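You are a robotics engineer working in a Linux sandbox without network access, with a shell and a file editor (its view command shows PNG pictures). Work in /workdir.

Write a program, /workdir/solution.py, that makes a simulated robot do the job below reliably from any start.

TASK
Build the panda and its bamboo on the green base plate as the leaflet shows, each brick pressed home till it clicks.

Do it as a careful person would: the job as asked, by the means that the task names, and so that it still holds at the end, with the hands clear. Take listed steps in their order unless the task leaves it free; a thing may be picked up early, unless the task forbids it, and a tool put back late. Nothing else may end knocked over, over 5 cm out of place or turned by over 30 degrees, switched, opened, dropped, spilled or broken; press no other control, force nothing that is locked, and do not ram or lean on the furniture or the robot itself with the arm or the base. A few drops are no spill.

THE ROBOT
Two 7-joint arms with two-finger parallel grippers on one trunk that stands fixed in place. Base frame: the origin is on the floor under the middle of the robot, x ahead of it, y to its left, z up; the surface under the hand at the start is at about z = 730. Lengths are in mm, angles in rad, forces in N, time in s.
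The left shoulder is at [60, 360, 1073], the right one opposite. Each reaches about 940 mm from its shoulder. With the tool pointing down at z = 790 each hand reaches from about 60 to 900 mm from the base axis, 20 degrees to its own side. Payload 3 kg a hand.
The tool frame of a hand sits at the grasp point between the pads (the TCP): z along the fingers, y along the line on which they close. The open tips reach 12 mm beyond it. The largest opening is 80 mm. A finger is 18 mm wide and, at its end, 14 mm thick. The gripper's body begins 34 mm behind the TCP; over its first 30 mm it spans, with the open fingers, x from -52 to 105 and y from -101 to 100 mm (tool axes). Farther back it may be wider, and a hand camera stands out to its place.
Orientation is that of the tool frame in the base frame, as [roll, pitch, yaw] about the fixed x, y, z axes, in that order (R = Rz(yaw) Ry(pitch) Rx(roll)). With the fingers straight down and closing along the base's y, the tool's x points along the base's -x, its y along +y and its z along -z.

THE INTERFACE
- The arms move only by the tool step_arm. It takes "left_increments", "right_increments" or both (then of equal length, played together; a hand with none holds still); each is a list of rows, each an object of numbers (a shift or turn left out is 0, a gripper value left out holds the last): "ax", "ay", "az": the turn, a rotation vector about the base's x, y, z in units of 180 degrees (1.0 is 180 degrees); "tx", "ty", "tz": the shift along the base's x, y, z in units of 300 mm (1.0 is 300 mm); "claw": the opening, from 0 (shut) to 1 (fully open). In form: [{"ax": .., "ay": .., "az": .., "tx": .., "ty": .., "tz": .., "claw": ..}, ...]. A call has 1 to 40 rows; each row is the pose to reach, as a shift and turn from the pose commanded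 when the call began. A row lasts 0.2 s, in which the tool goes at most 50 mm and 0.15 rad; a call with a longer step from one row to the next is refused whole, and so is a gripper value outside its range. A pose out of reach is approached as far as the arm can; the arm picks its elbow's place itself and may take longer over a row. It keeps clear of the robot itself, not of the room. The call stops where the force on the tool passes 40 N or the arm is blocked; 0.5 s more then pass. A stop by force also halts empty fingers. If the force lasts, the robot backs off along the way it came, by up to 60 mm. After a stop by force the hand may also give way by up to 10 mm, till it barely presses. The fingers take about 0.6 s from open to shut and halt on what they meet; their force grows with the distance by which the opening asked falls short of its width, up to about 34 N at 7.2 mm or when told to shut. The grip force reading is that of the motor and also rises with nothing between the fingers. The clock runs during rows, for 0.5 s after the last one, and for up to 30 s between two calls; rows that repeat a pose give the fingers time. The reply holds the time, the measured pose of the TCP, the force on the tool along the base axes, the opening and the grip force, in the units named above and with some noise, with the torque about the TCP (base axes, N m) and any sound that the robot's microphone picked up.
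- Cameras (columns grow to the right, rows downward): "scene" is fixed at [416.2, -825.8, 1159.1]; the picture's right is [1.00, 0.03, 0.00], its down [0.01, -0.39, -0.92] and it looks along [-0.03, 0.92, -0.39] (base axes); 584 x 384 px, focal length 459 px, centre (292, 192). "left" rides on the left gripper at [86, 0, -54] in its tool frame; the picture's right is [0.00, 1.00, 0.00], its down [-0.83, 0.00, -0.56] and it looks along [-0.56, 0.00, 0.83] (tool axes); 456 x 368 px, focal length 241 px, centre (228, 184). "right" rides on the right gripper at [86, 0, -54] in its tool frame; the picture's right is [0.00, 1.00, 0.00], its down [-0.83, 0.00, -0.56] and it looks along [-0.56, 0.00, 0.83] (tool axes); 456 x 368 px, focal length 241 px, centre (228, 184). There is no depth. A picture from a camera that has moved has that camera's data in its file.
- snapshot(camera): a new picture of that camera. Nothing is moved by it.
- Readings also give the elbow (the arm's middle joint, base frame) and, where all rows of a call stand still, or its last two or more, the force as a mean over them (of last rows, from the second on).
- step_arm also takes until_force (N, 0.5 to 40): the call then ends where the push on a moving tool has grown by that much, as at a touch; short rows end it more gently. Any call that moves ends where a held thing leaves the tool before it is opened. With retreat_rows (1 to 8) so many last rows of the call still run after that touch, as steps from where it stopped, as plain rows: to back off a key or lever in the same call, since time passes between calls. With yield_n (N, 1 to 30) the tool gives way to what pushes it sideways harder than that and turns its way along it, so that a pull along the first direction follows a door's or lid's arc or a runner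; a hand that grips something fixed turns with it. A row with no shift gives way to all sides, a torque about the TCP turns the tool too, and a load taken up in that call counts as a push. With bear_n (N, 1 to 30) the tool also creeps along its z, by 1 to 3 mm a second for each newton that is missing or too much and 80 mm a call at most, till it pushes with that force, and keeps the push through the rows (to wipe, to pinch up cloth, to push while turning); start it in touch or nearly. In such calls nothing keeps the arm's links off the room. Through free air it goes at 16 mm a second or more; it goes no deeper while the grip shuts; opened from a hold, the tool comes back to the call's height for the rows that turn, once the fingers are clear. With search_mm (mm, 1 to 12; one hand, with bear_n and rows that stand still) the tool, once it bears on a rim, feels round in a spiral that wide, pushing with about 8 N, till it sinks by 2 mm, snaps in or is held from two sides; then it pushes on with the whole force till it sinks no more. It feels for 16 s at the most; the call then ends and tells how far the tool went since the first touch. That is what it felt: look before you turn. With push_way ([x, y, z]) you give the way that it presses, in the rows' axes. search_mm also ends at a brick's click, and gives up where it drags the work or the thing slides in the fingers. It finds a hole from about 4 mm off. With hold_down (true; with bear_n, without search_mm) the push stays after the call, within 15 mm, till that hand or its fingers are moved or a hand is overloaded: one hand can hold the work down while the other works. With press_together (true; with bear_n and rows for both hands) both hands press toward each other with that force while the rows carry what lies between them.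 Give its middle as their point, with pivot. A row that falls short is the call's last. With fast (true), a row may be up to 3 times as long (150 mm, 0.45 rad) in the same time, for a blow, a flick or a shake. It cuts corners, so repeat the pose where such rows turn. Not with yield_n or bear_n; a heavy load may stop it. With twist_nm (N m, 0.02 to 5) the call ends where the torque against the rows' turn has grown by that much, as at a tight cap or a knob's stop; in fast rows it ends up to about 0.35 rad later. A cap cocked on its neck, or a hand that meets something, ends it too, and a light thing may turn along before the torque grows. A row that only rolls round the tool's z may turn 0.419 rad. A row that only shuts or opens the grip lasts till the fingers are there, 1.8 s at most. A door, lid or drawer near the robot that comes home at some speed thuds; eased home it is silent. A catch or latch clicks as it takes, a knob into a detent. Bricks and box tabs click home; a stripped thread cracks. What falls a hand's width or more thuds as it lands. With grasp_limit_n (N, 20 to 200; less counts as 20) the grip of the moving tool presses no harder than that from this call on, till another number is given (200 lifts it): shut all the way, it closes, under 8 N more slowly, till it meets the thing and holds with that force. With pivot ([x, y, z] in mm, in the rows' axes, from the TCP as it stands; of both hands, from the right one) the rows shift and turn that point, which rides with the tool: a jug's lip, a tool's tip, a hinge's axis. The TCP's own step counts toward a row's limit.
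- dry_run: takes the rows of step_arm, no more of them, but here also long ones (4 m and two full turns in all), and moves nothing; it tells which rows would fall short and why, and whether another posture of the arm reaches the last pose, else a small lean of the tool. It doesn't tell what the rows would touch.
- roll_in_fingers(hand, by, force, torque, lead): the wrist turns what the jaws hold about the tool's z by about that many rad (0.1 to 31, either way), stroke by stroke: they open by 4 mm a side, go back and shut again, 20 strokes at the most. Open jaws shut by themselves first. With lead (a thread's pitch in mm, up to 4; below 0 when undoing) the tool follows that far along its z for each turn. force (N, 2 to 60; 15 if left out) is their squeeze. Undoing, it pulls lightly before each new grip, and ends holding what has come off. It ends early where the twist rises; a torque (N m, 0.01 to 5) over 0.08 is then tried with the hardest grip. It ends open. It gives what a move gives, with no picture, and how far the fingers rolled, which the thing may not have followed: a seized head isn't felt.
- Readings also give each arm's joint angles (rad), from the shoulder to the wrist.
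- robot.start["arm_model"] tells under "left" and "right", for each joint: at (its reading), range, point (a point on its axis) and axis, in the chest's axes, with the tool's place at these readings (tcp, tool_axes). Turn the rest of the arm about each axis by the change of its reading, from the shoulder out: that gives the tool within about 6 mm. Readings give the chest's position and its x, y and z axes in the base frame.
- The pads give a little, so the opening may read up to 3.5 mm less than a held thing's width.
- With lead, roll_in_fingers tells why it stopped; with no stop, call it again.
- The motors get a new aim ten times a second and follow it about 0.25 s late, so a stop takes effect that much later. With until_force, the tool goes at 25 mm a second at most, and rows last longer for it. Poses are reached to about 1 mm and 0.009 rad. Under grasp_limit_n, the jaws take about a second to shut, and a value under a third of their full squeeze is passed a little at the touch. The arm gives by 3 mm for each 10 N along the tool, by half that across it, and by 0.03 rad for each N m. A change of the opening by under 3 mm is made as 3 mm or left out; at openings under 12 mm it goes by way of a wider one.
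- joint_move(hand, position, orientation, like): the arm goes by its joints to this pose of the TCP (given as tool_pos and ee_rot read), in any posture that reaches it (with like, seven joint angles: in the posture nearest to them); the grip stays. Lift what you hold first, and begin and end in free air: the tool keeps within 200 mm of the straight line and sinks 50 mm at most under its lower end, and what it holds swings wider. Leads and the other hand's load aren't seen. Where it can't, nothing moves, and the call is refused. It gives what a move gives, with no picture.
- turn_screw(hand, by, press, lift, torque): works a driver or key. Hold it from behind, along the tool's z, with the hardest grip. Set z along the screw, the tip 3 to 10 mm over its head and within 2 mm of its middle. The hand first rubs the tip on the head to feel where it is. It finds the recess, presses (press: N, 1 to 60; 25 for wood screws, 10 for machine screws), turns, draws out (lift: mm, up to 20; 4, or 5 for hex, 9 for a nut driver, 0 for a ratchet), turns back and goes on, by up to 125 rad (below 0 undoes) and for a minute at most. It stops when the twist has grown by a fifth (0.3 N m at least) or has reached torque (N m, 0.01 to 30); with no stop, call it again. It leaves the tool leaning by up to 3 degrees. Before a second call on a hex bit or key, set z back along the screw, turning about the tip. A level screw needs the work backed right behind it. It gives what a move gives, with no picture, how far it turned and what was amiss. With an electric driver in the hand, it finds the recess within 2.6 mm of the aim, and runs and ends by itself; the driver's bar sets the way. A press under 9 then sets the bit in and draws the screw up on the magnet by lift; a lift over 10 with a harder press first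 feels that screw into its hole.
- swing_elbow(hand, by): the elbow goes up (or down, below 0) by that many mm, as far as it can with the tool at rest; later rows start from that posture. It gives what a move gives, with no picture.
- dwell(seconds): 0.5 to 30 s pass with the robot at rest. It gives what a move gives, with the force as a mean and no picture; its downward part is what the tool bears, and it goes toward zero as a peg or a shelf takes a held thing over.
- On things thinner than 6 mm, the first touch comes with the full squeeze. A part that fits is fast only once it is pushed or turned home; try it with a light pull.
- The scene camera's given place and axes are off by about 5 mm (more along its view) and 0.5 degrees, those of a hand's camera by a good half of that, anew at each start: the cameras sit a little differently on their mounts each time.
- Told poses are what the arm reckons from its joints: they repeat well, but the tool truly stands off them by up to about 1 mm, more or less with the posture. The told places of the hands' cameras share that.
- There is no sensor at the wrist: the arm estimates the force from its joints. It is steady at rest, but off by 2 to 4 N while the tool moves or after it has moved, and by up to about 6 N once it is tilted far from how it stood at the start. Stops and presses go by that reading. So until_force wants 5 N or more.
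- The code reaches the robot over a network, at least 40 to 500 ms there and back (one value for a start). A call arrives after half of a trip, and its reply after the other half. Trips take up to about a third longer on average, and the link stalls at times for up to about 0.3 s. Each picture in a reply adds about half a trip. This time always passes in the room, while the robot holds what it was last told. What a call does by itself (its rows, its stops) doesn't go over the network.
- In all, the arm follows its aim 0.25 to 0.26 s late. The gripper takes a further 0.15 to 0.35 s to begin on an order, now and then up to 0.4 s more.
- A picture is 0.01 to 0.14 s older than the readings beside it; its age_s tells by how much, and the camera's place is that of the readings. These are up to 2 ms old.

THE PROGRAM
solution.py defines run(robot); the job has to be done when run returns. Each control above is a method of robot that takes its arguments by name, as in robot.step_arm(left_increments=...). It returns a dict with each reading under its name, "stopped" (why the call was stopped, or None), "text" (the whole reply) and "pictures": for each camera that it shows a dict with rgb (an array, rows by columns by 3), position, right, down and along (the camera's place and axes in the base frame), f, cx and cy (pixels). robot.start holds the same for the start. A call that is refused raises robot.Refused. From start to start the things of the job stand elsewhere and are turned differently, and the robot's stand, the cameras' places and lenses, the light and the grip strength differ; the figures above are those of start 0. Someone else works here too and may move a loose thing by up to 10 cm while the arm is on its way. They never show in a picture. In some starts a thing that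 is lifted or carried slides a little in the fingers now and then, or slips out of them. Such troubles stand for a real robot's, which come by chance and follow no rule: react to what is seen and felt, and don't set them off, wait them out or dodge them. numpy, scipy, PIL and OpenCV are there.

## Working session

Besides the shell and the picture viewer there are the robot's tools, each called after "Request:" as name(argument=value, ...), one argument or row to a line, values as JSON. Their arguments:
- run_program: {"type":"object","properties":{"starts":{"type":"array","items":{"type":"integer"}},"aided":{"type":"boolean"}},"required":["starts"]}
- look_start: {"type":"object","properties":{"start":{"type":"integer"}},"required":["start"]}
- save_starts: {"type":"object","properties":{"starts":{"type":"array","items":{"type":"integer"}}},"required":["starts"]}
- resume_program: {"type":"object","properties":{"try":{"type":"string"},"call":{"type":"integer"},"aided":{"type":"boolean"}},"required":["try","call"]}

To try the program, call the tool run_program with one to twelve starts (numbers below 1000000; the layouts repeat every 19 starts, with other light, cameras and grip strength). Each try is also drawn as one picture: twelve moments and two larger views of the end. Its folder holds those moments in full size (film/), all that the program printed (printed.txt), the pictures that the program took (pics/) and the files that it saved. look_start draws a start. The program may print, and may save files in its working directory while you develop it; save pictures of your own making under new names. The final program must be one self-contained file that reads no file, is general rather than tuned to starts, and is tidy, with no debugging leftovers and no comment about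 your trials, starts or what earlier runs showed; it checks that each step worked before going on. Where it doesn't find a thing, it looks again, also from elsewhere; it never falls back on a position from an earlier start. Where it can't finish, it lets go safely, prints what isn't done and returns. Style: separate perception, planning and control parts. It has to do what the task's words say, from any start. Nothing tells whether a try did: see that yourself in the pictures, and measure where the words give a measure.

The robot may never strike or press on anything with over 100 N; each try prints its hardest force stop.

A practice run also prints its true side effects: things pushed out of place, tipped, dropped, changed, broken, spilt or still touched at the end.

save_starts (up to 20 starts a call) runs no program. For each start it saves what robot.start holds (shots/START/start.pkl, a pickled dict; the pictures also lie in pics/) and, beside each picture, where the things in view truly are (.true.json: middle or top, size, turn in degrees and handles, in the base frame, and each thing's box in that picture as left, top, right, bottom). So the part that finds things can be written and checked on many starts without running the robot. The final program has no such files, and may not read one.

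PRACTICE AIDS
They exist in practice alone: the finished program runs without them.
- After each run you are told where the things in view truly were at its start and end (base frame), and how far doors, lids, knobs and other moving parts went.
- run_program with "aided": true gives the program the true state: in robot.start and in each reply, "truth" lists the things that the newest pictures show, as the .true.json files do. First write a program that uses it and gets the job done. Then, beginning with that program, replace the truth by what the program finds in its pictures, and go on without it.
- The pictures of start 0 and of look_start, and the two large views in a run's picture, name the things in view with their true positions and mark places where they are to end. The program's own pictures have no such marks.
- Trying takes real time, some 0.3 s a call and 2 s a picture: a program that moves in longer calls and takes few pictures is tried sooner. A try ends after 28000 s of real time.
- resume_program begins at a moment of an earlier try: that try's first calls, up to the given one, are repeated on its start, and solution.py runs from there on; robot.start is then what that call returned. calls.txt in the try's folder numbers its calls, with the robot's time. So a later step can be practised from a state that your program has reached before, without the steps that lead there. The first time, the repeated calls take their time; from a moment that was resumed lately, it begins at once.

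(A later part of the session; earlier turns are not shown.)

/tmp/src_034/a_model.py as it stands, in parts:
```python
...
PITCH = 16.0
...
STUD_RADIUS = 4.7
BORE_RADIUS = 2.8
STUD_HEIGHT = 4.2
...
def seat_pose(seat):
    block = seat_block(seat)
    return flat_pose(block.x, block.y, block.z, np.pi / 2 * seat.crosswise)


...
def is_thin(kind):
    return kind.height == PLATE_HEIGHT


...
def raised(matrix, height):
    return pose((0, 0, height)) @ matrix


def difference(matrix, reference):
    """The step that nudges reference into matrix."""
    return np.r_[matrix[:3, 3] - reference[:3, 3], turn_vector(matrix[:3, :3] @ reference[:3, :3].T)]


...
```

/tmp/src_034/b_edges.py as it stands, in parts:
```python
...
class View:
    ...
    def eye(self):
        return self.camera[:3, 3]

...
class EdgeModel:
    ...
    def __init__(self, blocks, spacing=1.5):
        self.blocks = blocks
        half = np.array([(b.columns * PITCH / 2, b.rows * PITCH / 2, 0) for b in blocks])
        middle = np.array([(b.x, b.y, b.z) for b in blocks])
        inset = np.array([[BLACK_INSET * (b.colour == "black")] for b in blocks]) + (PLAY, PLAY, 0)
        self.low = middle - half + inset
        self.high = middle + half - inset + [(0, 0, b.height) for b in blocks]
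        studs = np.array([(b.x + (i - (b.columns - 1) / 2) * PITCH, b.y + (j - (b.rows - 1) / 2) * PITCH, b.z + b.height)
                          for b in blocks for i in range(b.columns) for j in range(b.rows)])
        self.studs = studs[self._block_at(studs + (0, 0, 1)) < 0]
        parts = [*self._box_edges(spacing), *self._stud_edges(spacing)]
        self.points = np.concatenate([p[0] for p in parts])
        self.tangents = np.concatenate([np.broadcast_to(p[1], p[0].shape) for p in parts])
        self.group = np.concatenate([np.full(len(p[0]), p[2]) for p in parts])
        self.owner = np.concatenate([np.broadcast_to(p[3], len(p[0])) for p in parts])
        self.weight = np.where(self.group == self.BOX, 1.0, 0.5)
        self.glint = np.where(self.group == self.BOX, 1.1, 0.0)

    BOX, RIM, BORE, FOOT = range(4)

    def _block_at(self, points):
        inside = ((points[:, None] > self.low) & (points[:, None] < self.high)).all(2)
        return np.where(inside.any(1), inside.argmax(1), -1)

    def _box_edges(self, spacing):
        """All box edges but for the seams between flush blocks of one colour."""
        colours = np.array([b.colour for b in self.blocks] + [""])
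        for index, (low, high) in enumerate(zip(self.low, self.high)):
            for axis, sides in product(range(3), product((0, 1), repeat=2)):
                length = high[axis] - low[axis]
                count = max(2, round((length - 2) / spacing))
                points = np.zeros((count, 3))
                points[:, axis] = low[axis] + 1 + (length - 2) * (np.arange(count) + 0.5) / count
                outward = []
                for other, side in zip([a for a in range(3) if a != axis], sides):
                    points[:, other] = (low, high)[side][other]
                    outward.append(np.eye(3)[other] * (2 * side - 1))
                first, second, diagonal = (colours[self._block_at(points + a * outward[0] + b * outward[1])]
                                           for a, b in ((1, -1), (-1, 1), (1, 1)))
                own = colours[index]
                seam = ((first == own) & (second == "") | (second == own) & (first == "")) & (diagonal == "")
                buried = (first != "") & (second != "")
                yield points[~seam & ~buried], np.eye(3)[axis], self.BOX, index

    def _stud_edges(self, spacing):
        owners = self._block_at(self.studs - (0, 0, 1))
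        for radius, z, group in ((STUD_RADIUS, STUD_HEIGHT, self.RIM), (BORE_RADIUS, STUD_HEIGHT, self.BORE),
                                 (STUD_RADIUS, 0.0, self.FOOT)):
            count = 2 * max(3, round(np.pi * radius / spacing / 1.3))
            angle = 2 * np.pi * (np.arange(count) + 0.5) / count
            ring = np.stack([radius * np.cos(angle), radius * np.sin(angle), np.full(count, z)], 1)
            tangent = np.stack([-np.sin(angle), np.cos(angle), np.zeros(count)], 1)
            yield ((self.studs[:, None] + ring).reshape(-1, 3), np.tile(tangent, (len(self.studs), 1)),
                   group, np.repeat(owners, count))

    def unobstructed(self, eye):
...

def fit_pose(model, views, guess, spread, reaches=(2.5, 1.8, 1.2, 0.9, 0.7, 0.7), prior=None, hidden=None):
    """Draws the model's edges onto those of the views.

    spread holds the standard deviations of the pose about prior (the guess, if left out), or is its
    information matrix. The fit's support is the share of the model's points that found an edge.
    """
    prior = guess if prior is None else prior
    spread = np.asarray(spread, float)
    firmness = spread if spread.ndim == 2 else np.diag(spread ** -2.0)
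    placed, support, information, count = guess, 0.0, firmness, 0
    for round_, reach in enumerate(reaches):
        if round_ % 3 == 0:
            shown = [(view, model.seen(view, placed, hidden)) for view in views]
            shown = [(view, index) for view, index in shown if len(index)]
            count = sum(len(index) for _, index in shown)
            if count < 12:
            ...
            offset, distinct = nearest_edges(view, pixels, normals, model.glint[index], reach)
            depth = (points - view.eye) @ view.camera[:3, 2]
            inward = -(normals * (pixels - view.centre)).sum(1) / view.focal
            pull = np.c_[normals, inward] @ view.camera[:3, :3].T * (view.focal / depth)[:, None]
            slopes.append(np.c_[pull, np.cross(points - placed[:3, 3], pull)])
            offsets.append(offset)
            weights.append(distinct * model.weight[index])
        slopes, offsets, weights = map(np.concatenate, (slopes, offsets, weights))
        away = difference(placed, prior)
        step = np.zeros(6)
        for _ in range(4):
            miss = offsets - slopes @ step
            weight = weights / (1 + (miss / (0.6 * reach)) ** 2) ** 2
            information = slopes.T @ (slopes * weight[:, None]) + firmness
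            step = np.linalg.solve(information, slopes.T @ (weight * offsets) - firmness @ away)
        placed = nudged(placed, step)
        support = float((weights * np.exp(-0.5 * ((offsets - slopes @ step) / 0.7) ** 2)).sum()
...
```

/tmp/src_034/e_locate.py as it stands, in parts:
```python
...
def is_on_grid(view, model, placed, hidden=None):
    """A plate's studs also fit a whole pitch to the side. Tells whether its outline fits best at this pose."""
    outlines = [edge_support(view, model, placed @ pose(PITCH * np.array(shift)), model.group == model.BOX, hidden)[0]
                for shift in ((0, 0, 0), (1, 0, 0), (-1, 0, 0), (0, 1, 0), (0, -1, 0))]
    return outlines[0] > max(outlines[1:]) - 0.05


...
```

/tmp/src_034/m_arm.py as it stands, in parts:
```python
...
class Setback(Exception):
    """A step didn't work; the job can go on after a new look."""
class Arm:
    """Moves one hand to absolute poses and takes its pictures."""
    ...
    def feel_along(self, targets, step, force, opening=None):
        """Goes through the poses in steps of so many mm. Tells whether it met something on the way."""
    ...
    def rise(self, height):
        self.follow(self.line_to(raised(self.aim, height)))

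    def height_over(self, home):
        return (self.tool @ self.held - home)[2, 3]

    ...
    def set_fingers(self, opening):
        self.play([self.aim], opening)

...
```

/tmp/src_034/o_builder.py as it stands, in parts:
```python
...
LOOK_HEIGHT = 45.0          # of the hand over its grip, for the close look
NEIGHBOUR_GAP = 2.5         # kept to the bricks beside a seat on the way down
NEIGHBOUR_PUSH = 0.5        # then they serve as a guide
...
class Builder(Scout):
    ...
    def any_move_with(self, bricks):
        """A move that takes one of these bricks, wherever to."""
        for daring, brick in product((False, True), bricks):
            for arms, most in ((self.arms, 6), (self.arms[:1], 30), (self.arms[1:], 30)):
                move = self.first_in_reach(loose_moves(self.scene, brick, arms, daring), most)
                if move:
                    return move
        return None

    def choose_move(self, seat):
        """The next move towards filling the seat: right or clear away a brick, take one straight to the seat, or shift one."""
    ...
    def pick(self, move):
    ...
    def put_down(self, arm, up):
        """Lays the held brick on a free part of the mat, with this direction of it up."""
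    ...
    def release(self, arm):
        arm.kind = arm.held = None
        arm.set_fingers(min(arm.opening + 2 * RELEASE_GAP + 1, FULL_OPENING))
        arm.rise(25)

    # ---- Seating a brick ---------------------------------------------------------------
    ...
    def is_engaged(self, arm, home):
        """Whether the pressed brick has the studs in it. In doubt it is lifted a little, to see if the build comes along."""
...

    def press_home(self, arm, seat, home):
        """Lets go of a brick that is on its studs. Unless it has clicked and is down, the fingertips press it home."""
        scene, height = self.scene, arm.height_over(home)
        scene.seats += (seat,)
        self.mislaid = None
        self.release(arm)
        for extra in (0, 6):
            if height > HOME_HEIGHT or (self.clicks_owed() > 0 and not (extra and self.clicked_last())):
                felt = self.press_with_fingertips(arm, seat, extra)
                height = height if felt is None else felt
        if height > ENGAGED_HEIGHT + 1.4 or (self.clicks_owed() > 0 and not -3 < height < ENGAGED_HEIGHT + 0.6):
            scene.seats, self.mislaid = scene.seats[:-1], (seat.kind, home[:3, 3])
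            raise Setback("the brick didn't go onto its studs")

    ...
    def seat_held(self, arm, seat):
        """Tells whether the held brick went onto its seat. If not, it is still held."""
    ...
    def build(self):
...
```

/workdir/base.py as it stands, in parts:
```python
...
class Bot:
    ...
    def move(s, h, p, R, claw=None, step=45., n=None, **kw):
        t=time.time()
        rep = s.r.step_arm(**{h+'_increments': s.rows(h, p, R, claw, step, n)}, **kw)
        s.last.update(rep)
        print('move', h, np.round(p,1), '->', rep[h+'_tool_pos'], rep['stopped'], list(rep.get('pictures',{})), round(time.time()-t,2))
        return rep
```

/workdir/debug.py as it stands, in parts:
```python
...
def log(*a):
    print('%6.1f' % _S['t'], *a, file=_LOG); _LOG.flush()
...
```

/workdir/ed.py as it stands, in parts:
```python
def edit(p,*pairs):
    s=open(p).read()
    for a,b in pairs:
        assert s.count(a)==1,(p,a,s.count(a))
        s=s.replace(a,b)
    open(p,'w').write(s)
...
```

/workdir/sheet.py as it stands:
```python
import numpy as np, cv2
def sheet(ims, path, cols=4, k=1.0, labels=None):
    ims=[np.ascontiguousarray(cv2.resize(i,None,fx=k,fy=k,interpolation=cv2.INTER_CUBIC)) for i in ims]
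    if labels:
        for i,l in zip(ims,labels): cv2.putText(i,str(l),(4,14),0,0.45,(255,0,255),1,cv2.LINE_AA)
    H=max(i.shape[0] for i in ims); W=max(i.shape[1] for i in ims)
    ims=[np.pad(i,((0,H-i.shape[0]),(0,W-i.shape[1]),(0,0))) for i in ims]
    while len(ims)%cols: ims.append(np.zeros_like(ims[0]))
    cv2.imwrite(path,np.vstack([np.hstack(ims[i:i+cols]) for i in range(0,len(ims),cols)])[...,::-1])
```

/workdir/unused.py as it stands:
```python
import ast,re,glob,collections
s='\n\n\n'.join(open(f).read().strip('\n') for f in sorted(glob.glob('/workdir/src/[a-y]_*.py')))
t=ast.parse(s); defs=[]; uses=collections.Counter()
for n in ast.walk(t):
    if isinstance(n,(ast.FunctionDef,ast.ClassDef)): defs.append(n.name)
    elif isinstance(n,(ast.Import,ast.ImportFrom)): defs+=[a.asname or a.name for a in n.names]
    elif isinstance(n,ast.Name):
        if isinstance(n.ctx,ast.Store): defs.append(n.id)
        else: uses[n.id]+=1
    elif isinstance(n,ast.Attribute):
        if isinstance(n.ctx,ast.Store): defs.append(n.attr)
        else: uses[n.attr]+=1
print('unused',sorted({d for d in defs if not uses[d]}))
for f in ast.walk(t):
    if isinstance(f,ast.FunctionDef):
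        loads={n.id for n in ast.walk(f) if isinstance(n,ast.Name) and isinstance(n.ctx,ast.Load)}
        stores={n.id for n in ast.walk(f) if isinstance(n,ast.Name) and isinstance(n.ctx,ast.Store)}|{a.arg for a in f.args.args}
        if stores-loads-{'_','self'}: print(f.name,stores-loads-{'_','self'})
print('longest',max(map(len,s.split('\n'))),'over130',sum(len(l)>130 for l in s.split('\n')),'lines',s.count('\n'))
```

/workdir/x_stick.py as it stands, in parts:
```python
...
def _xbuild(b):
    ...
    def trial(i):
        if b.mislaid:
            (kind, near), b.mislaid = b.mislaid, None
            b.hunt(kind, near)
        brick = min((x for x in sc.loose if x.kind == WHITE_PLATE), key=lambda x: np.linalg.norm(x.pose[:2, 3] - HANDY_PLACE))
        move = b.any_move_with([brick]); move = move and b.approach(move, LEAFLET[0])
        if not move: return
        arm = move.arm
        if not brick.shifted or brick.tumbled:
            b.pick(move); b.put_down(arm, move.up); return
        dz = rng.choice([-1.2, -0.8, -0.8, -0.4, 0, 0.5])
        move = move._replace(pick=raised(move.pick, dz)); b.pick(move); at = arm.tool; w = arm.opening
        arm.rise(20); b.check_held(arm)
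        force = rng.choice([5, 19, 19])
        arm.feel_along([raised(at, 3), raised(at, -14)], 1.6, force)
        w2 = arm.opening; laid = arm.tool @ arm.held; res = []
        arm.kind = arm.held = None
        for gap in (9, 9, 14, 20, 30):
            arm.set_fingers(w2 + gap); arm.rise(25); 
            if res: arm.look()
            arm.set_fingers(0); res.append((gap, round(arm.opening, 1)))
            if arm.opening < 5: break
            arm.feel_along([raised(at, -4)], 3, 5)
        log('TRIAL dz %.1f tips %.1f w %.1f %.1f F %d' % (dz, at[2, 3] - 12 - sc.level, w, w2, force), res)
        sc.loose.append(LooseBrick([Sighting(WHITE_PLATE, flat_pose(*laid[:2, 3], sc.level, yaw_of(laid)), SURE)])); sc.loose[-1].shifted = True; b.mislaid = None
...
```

```bash
cd /workdir; cat src/c_colour.py src/d_table.py; cat st net
```

```text
# ======================================================================================
# Perception: colours, and finding loose bricks
# ======================================================================================

def ramp(values, zero, one):
    return np.clip((values - zero) / (one - zero), 0, 1).astype(np.float32)


def tints(rgb):
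    """Warmth (red over blue), greenness and brightness of each pixel, as logarithms."""
    red, green, blue = cv2.split(np.log(cv2.GaussianBlur(rgb.astype(np.float32), (0, 0), 0.8) + 4))
    return red - blue, green - (red + blue) / 2, green


def mat_tint(views, near=None):
    """Warmth and greenness of the mat in these views: the bluest of the large, even patches."""
    warmth, greenness = (np.concatenate([tints(v.rgb)[i][v.hidden == 0] for v in views]) for i in (0, 1))
    plain = np.abs(greenness) < 0.2
    counts, bins = np.histogram(warmth[plain], 150, (-1.5, 1.5))
    counts = np.convolve(counts, [1, 2, 3, 2, 1], "same") / 3
    middles = bins[:-1] + 0.01
    if near is None:
        first = middles[np.argmax(counts > 0.35 * counts.max())]
        counts = counts * (middles < first + 0.15)
    else:
        counts = counts * (np.abs(middles - near[0]) < 0.12)
        if counts.max() < 0.05 * len(warmth):
            return near
    mat = plain & (np.abs(warmth - middles[counts.argmax()]) < 0.05)
    return float(np.median(warmth[mat])), float(np.median(greenness[mat]))


def colour_maps(view, reference):
    """How much each pixel looks like mat, wood or a brick's colour. The mat's tint takes the camera's cast out."""
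    warmth, greenness, brightness = tints(view.rgb)
    reference = mat_tint([view], reference)
    warmth, greenness = warmth - reference[0], greenness - reference[1]
    shown = view.hidden == 0
    mat = (np.abs(warmth) < 0.17) & (np.abs(greenness) < 0.07) & shown
    wood = (warmth > 0.58) & (warmth < 1.2) & (greenness > -0.05) & (greenness < 0.2) & shown
    ground = mat | wood
    if not ground.any():
        ground = shown
    ground = ground & (brightness > np.median(brightness[ground]) - 0.9)
    for _ in range(2):
        small = cv2.resize(np.dstack([brightness * ground, ground]).astype(np.float32), None, fx=0.25, fy=0.25,
                           interpolation=cv2.INTER_AREA)
        small = cv2.GaussianBlur(small, (0, 0), 5) + 0.01 * cv2.GaussianBlur(small, (0, 0), 25) + 1e-5 * small.mean((0, 1))
        light = brightness - cv2.resize(small[..., 0] / small[..., 1], brightness.shape[::-1])
        ground = ground & (light > -0.45)
    green = ramp(greenness - 0.25 * np.maximum(warmth - 0.5, 0), 0.1, 0.2)
    orange = ramp(warmth, 1.1, 1.35) * ramp(light, -1.2, -0.8)
    grey = ramp(warmth, 0.12, 0.22) * ramp(warmth, 0.62, 0.5) * ramp(greenness, -0.14, -0.08)
    white = np.maximum(grey * ramp(light, -0.45, -0.1), ramp(light, 0.2, 0.35) * ramp(warmth, 0.62, 0.5))
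    black = np.maximum(grey * ramp(light, 0.0, -0.25), ramp(light, -0.5, -0.8))
    maps = {"mat": mat & ground, "wood": wood & ground, "green": green, "orange": orange,
            "white": white * (1 - green), "black": black * (1 - green) * (1 - orange)}
    return {name: np.float32(values * shown) for name, values in maps.items()}


def colour_at(view, maps, colour, point):
    """How much of a colour the view shows round a point."""
    return float(window(maps[colour], np.round(view.project(point)) - 10, (21, 21)).mean())


def stray_patches(view, maps, kind, known, level):
    """The map of the kind's colour, cut down to patches that aren't known, aren't too large and lie on the table."""
    colour = cv2.morphologyEx(maps[kind.colour] * (1 - known), cv2.MORPH_OPEN, disc(2))
    count, labels, stats, middles = cv2.connectedComponentsWithStats(np.uint8(colour > 0.3))
    surroundings = np.maximum(maps["mat"] + maps["wood"], known)
    kept = np.zeros(count, np.float32)
    for label in range(1, count):
        depth = (view.on_level(middles[label], level) - view.eye) @ view.camera[:3, 2]
        extent = stats[label, [cv2.CC_STAT_WIDTH, cv2.CC_STAT_HEIGHT]].max() * depth / view.focal
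        if extent < 1.6 * np.linalg.norm(full_size(kind)) + 10:
            kept[label] = surroundings[inside_and_ring(np.uint8(labels == label))[1]].mean() > 0.3
    return colour * kept[labels]


Sighting = namedtuple("Sighting", "kind pose quality")


def loose_model(kind):
    return edge_model((own_block(kind),), 2.5 if kind is BASE_PLATE else 1.5)


def outline_quality(view, maps, kind, placed):
    """How well the kind's outline at this pose parts its colour from the surroundings, and how much of those is bare."""
    outline = view.outline(apply(placed, loose_model(kind).corners()))
    inside, ring = inside_and_ring(outline)
    inside, ring = inside & (view.hidden == 0), ring & (view.hidden == 0)
    if inside.sum() < 10 or ring.sum() < 10:
        return 0.0, 0.0
    colour = maps[kind.colour]
    return colour[inside].mean() - colour[ring].mean(), (maps["mat"] + maps["wood"])[ring].mean()


def judge(view, maps, kind, guess, spread):
    """Fits a kind near a guess. The quality adds up edges and outline; a true brick gets over 1."""
    fit = fit_pose(loose_model(kind), [view], guess, spread, reaches=(1.8, 1.3, 1.0, 0.8))
    return Sighting(kind, fit.pose, fit.support + outline_quality(view, maps, kind, fit.pose)[0])


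def explain_patch(view, maps, patch, kinds, level):
    """The sightings of all kinds that could lie in a patch of their colour, the likeliest first."""
    rows, columns = np.nonzero(patch)
    middle = np.array([columns.min() + columns.max(), rows.min() + rows.max()]) / 2
    extent = max(np.ptp(rows), np.ptp(columns)) / 2
    region = maps[kinds[0].colour] * cv2.dilate(patch, np.ones((7, 7), np.uint8))
    sightings = []
    for kind in kinds:
        model = loose_model(kind)
        x, y, _ = view.on_level(middle, level + kind.height * 0.6)
        area = view.outline(apply(flat_pose(x, y, level, 0), model.corners())).sum()
        if not 0.5 < len(rows) / max(area, 1) < 9:
            continue
        radius = int(np.clip(extent - 0.4 * np.sqrt(area), 4, 60))
        step = min(0.2, 0.45 / kind.length)
        matches = [slide_to_match(view, model, flat_pose(x, y, level, yaw), radius, region)
                   for yaw in np.arange(0, symmetry(kind), step)]
        _, guess = max(matches, key=lambda match: match[0])
        sightings.append(judge(view, maps, kind, guess, [3, 3, 3, 0.05, 0.05, 0.1]))
    return sorted(sightings, key=lambda s: -s.quality)


def find_bricks(view, maps, kinds, level, wanted=lambda place: True):
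    """All upright bricks of these kinds in a view: for each, its sightings as the kinds that it may be."""
    found = []
    for colour in sorted({kind.colour for kind in kinds}):
        alike = [kind for kind in kinds if kind.colour == colour]
        mask = cv2.morphologyEx(np.uint8(maps[colour] > 0.4), cv2.MORPH_CLOSE, np.ones((2, 2), np.uint8))
        for _ in range(3):
            mask = cv2.morphologyEx(mask, cv2.MORPH_OPEN, np.ones((4, 4), np.uint8))
            count, labels, _, middles = cv2.connectedComponentsWithStats(mask)
            for label in range(1, count):
                patch = np.uint8(labels == label)
                ring = inside_and_ring(patch)[1] & (view.hidden == 0)
                bare = (maps["mat"] + maps["wood"])[ring].sum() / max(ring.sum(), 1)
                sightings = []
                if bare > 0.3 and wanted(view.on_level(middles[label], level + 10)):
                    sightings = explain_patch(view, maps, patch, alike, level)
                if not sightings or sightings[0].quality < 0.9:
                    mask[patch > 0] = 0
                    continue
                corners = apply(sightings[0].pose, loose_model(sightings[0].kind).corners())
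                mask[view.outline(corners, grow=2) > 0] = 0
                if view.shows(view.project(corners), margin=2).all():
                    found.append(sightings)
    return found


# ======================================================================================
# Perception: the table, and the cameras' mounts
# ======================================================================================

TABLE_LEVEL = 730.0
MAT_THICKNESS = 6.0
LOW_THING_HEIGHT = 45.0
LEAFLET_SLOPE = np.tan(np.radians(60))


class TableMap:
    """The mat's outline and the heights of whatever else stands on the table, carved from the views."""

    CELL = 3.0
    ORIGIN = np.array([100.0, -850.0])
    SHAPE = (340, 570)

    def __init__(self, looks, mat_level):
        self.mat_level, self.table_level = mat_level, mat_level - MAT_THICKNESS
        self.places = self.ORIGIN + self.CELL * np.dstack(np.mgrid[:self.SHAPE[0], :self.SHAPE[1]])
        self._widened = {}
        self._find_mat(looks)
        self._carve(looks)

    def _read(self, view, image, level):
        pixels = view.project(np.dstack([self.places, np.full(self.SHAPE, level)]))
        return cv2.remap(image, pixels.astype(np.float32), None, cv2.INTER_LINEAR)

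    def _find_mat(self, looks):
        mat = sum(self._read(view, maps["mat"], self.mat_level) for view, maps in looks)
        wood = sum(self._read(view, maps["wood"], self.mat_level) for view, maps in looks)
        mask = cv2.morphologyEx(np.uint8(mat > wood + 0.3), cv2.MORPH_OPEN, np.ones((7, 7), np.uint8))
        _, labels, stats, _ = cv2.connectedComponentsWithStats(mask, connectivity=4)
        points = self.places[labels == 1 + stats[1:, cv2.CC_STAT_AREA].argmax()]
        middle, size, degrees = cv2.minAreaRect(points.astype(np.float32))
        self.mat_pose = flat_pose(*middle, self.mat_level, np.radians(degrees))
        self.mat_half = np.array(size) / 2 + self.CELL / 2

    def within_mat(self, points):
        """How far inside the mat's edge the points lie; below 0 outside."""
        points = np.asarray(points, float)
        local = (points[..., :2] - self.mat_pose[:2, 3]) @ self.mat_pose[:2, :2]
        return (self.mat_half - np.abs(local)).min(-1)

    def ground(self, points, margin=0.0):
        return np.where(self.within_mat(points) > -margin, self.mat_level, self.table_level)

    def _carve(self, looks):
        """A place is free from the height at which some camera sees bare table through it."""
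        bare = []
        for view, maps in looks:
            pixels = np.dstack(np.meshgrid(np.arange(view.rgb.shape[1]), np.arange(view.rgb.shape[0])))
            on_mat = self.within_mat(view.on_level(pixels, self.mat_level)) > -8
            mask = np.uint8(maps["wood"] + maps["mat"] * on_mat + maps.get("brick", 0) > 0.5)
            mask = cv2.morphologyEx(mask, cv2.MORPH_CLOSE, np.ones((4, 4), np.uint8))
            bare.append(np.float32(cv2.morphologyEx(mask, cv2.MORPH_OPEN, np.ones((7, 7), np.uint8))))
        height = np.full(self.SHAPE, 300.0)
        for level in np.r_[240:80:-20, 80:-1:-8]:
            free = sum(self._read(view, mask, self.table_level + level) for (view, _), mask in zip(looks, bare)) > 0.5
            height[free] = level
        _, labels, stats, _ = cv2.connectedComponentsWithStats(np.uint8(height == 0))
        top = np.zeros(self.SHAPE, np.uint8)
        cv2.fillConvexPoly(top, cv2.convexHull(cv2.findNonZero(np.uint8(labels == 1 + stats[1:, cv2.CC_STAT_AREA].argmax()))), 1)
        self.top = top > 0
        behind = np.maximum.accumulate(self.top, axis=0)
        on_mat = self.within_mat(self.places) > 4
        height[~behind | on_mat | ~np.maximum.accumulate(on_mat.any(1))[:, None]] = 0
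        # What the views can't bound is taken to rise no more steeply than the leaflet on its stand.
        depth = cv2.distanceTransform(np.uint8(height > 0), cv2.DIST_L2, 5) * self.CELL
        self.height = np.minimum(height, np.maximum(LOW_THING_HEIGHT, LEAFLET_SLOPE * depth + 8))

    def clear(self, points):
        """Takes back what was held to be a thing beside the mat, where a brick with these corners is."""
        middle = points[:, :2].mean(0)
        self.height[np.linalg.norm(self.places - middle, axis=2) < np.linalg.norm(points[:, :2] - middle, axis=1).max() + 12] = 0
        self._widened.clear()

    def resting_poses(self, kind, placed):
        """The ways in which an upright brick may lie here: flat on the mat or table, or aslant over the mat's edge."""
        (x, y, _), yaw = placed[:3, 3], yaw_of(placed)
        corners = self.within_mat(apply(flat_pose(x, y, 0, yaw), box_corners((*-half_size(kind), 0), (*half_size(kind), 0))))
        middle = self.within_mat((x, y))
        poses = []
        if middle > -8:
            poses.append(flat_pose(x, y, self.mat_level, yaw))
        if corners.max() < 8:
            poses.append(flat_pose(x, y, self.table_level, yaw))
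        if middle < 8 and corners.max() > -5:
            inward = np.array([self.within_mat((x + 1, y)) - middle, self.within_mat((x, y + 1)) - middle, 0])
            slope = MAT_THICKNESS / max(-corners.min(), 16)
            level = self.table_level + slope * (middle - corners.min())
            poses.append(nudged(flat_pose(x, y, level, yaw), np.r_[0, 0, 0, slope * np.cross(inward, (0, 0, 1))]))
        return poses

    def tops(self, points, margin):
        """The level of the highest thing beside the mat that comes within the margin of each point."""
        cells = round(margin / self.CELL)
        if cells not in self._widened:
            self._widened[cells] = cv2.dilate(self.height, disc(cells))
        index = np.round((points[:, :2] - self.ORIGIN) / self.CELL).astype(int).clip(0, np.array(self.SHAPE) - 1)
        return self.table_level + self._widened[cells][tuple(index.T)]


def solve_mount(shots, mount, level):
    """The camera's true pose on the hand, and the base plate's pose, from fits of the plate in several views.

    The plate lies flat at the level that the hand has felt. The third result tells how badly the views agree.
    """
    slack = np.diag([0.3, 0.3, 0.3, 0.0015, 0.0015, 0.001]) ** 2
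    seen = [(view.tool, inverse(view.camera) @ fit.pose,
             np.linalg.cholesky(np.linalg.inv(np.linalg.inv(fit.information) + slack)).T) for view, fit in shots]

    def unpack(values):
        return mount @ nudged(np.eye(4), values[:6]), flat_pose(values[6], values[7], level, values[8])

    def misses(values):
        trial, plate = unpack(values)
        rows = [weight @ difference(tool @ trial @ local, plate) for tool, local, weight in seen]
        return np.concatenate(rows + [values[:6] / [4, 4, 8, 0.008, 0.008, 0.008]])
    first = shots[0][1].pose
    solution = least_squares(misses, np.r_[np.zeros(6), first[:2, 3], yaw_of(first)], loss="soft_l1", x_scale="jac")
    return *unpack(solution.x), solution.cost
#!/usr/bin/env python3
# st RUN: one line for each seat
import sys,glob,re
for d in sorted(glob.glob(f'/workdir/runs/{sys.argv[1]}*')):
    print(d.split('/')[-1]); out=None; t0=0
    for l in open(d+'/log.txt'):
        l=re.sub(r'\s+',' ',l).replace('[ ','[').replace('. ',' ').replace('.]',']').replace(' ]',']')
        w=l.split()
        if '== seat' in l:
            if out and (len(sys.argv)>2 or not re.fullmatch(r'.{5,8}( [LR]-reloc down)? [LR]( slid\([^)]*\))?( p\([^)]*\)( r\S+)* HANGF)?( CLICK)? p\([^)]*\)( r\S+)*( HANGT p\([^)]*\))?( CLICK)?( r\S+)?( k\S+)?',out)): print(out,'%ds'%(float(w[0])-t0))
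            t0=float(w[0]); out=f'{w[3]:>2} {w[4][0].upper()}{w[5]}{"p"*(w[6]=="plate")}'
        elif out is None: continue
        elif w[1]=='move': out+=' '+w[2][0].upper()+('' if 'direct' in l else '-reloc')
        elif w[1]=='feel':
            m=re.search(r'rel \[(\S+) (\S+) (\S+)\]',l)
            if w[2]=='35': out+=' r'+m[3] if m else ' r?'
            elif not m and float(w[2])>26: out+=' tip'
            elif m and w[2] not in('7','5'): out+=' p(%s %s %s)'%m.groups()
            elif m and w[3]=='touch' and w[2]=='7': out+=' met'+m[3]
            elif w[2]=='5' and 'w 0.0' not in l and 'w 0 ' not in l: out+=' down'
        elif w[1]=='HEARD': out+=' '+' '.join(w[2:]).upper()
        elif 'TRUE-held' in l:
            m=re.search(r'held (\S+) \[(\S+) (\S+) (\S+)',l); out+=' T%s(%s %s %s)'%m.groups()
        elif len(w)>2 and w[2]=='held':
            m=re.search(r'held (\S+) \[(\S+) (\S+) (\S+) (\S+) (\S+)',l)
            if abs(float(m[2]))>.5 or abs(float(m[4]))>1.3 or abs(float(m[6]))>9: out+=' slid(%s %s %s)'%(m[2],m[4],m[6])
        elif 'SETBACK' in l: out+=' !'+' '.join(w[2:])[4:28]
        elif 'EXAMINE' in l: out+=' EX'+w[2][0]
        elif 'HANGS' in l: out+=' HANG'+w[3][0]
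        elif 'tipheight' in l: out+='[%s]%s'%(w[3],w[2])
        elif w[1]=='knead': out+=' k'
        elif 'LEAN' in l: out+=' LEAN'+l.split('LEAN ')[1].strip()
        elif 'SHUTIN' in l: out+=' SHUTIN'
        elif 'NONE' in l: out+=' NONE'
        elif 'SEARCH' in l: out+=' SEARCH'
    print(out)
#!/usr/bin/env python3
# net RUN: clicks less pops less bricks, after each seat
import sys,glob,re
for d in sorted(glob.glob(f'/workdir/runs/{sys.argv[1]}*')):
    n=0; out=[]; pops=0
    try: L=open(d+'/log.txt').readlines()
    except OSError: continue
    for l in L:
        if '== seat' in l:
            k=int(l.split()[3]); out.append(n-k)
        if 'HEARD' in l:
            n+=l.count('click')-l.count('pop'); pops+=l.count('pop')
            if 'HEARD in' in l: print('   ',l.strip())
    print(d.split('/')[-1],' '.join('.' if x==0 else '%+d'%x for x in out),'pops',pops)
```

```bash
cd /workdir; cp -r src /tmp/src_036; python3 - <<'E'
from ed import *
edit('src/o_builder.py',
('''    def press_home(self, arm, seat, home):
        """Lets go of a brick that is on its studs. Unless it has clicked and is down, the fingertips press it home."""
        scene, height = self.scene, arm.height_over(home)
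        scene.seats += (seat,)
        self.mislaid = None
        self.release(arm)
''','''    def leave_seated(self, arm):
        """Lets go of a brick on the build. Should it cling to the fingers, they meet it as they shut, and set it back."""
        for _ in range(3):
            self.release(arm)
            arm.set_fingers(0)
            if arm.opening < PITCH / 2:
                return
            arm.feel_along([raised(arm.aim, -RELEASE_RISE - 2)], 3, 5)
        raise Setback("the brick clings to the fingers")

    def press_home(self, arm, seat, home):
        """Lets go of a brick that is on its studs. Unless it has clicked and is down, the fingertips press it home."""
        scene, height = self.scene, arm.height_over(home)
        scene.seats += (seat,)
        self.mislaid = None
        self.leave_seated(arm)
'''),
('''        arm.rise(25)
''','''        arm.rise(RELEASE_RISE)
'''),
('''NEIGHBOUR_GAP = 2.5 ''','''RELEASE_RISE = 25.0         # takes the fingers clear of a brick that they have let go
NEIGHBOUR_GAP = 2.5 '''),
('''        if move:
            self.pick(move)
            if move.place is None or not self.seat_held(move.arm, seat):
                self.put_down(move.arm, move.up)
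''','''        if not move:
            return
        arm, home = move.arm, self.scene.plate @ seat_pose(seat)
        is_in_place = move.brick.kind == seat.kind and np.linalg.norm((move.brick.pose - home)[:3, 3]) < 6
        self.pick(move)
        if is_in_place and self.is_engaged(arm, home):
            self.press_home(arm, seat, home)
        elif move.place is None or not self.seat_held(arm, seat):
            self.put_down(arm, move.up)
'''))
edit('src/b_edges.py',
('''        self.owner = np.concatenate([np.broadcast_to(p[3], len(p[0])) for p in parts])
''',''),
('''        self.group = np.concatenate([np.full(len(p[0]), p[2]) for p in parts])
        self.weight = np.where(self.group == self.BOX, 1.0, 0.5)
        self.glint = np.where(self.group == self.BOX, 1.1, 0.0)

    BOX, RIM, BORE, FOOT = range(4)
''','''        self.on_box = np.arange(len(self.points)) < sum(len(points) for points, _ in box_edges)
        self.weight = np.where(self.on_box, 1.0, 0.5)
        self.glint = np.where(self.on_box, 1.1, 0.0)
'''),
('''        parts = [*self._box_edges(spacing), *self._stud_edges(spacing)]
        self.points = np.concatenate([p[0] for p in parts])
        self.tangents = np.concatenate([np.broadcast_to(p[1], p[0].shape) for p in parts])
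''','''        box_edges = list(self._box_edges(spacing))
        edges = [*box_edges, *self._stud_edges(spacing)]
        self.points = np.concatenate([points for points, _ in edges])
        self.tangents = np.concatenate([np.broadcast_to(tangents, points.shape) for points, tangents in edges])
'''),
('np.eye(3)[axis], self.BOX, index','np.eye(3)[axis]'),
('''        owners = self._block_at(self.studs - (0, 0, 1))
        for radius, z, group in ((STUD_RADIUS, STUD_HEIGHT, self.RIM), (BORE_RADIUS, STUD_HEIGHT, self.BORE),
                                 (STUD_RADIUS, 0.0, self.FOOT)):
''','''        """The rim, the bore and the foot of each open stud."""
        for radius, z in ((STUD_RADIUS, STUD_HEIGHT), (BORE_RADIUS, STUD_HEIGHT), (STUD_RADIUS, 0.0)):
'''),
('''            yield ((self.studs[:, None] + ring).reshape(-1, 3), np.tile(tangent, (len(self.studs), 1)),
                   group, np.repeat(owners, count))
''','''            yield (self.studs[:, None] + ring).reshape(-1, 3), np.tile(tangent, (len(self.studs), 1))
'''),
('0.7, 0.7), prior=None, hidden=None):','0.7, 0.7), hidden=None):'),
('''    spread holds the standard deviations of the pose about prior (the guess, if left out), or is its
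    information matrix. The fit's support is the share of the model's points that found an edge.
    """
    prior = guess if prior is None else prior
''','''    spread holds the standard deviations of the pose about the guess, or is its information matrix.
    The fit's support is the share of the model's points that found an edge.
    """
'''),
('difference(placed, prior)','difference(placed, guess)'))
edit('src/e_locate.py',('model.group == model.BOX','model.on_box'))
E
grep -n "prior\|\.group\|\.owner" src/*.py dev.py debug.py
cat > x_fault.py <<'E'

# experiment: cocked thin plates, and bricks left on their seats without being counted
import random
_rng = random.Random()
_fingers0 = Arm.set_fingers
def _fingers1(arm, opening):
    before = arm.opening
    _fingers0(arm, opening)
    if opening == 0 and sys._getframe(1).f_code.co_name == 'pick' and is_thin(sys._getframe(1).f_locals['brick'].kind):
        for _ in range(12):
            if arm.opening < 30.45: break
            _fingers0(arm, before); _fingers0(arm, 0)
    if opening == 0 and sys._getframe(1).f_code.co_name == 'leave_seated' and arm.opening > 5: log('CLUNG', arm.opening)
Arm.set_fingers = _fingers1
_engaged0 = Builder.is_engaged
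def _engaged1(b, arm, home):
    if sys._getframe(1).f_code.co_name == 'seat_held' and _rng.random() < 0.14:
        b.mislaid = arm.kind, home[:3, 3]; arm.kind = arm.held = None
        raise Setback('INJECTED loss at the seat')
    r = _engaged0(b, arm, home)
    if sys._getframe(1).f_code.co_name == 'advance': log('INPLACE', r)
    return r
Builder.is_engaged = _engaged1
E
./mk.sh x_fault.py; python3 unused.py
```

```text
dev.py:14:        for q,g in zip((px+0.5)*k-0.5,m.group[idx]):
unused ['_', 'run']
longest 137 over130 11 lines 2439
```

```bash
cd /workdir; sed -i 's/m.group\[idx\]/1-m.on_box[idx].astype(int)/' dev.py
```

```text
(no output)
```

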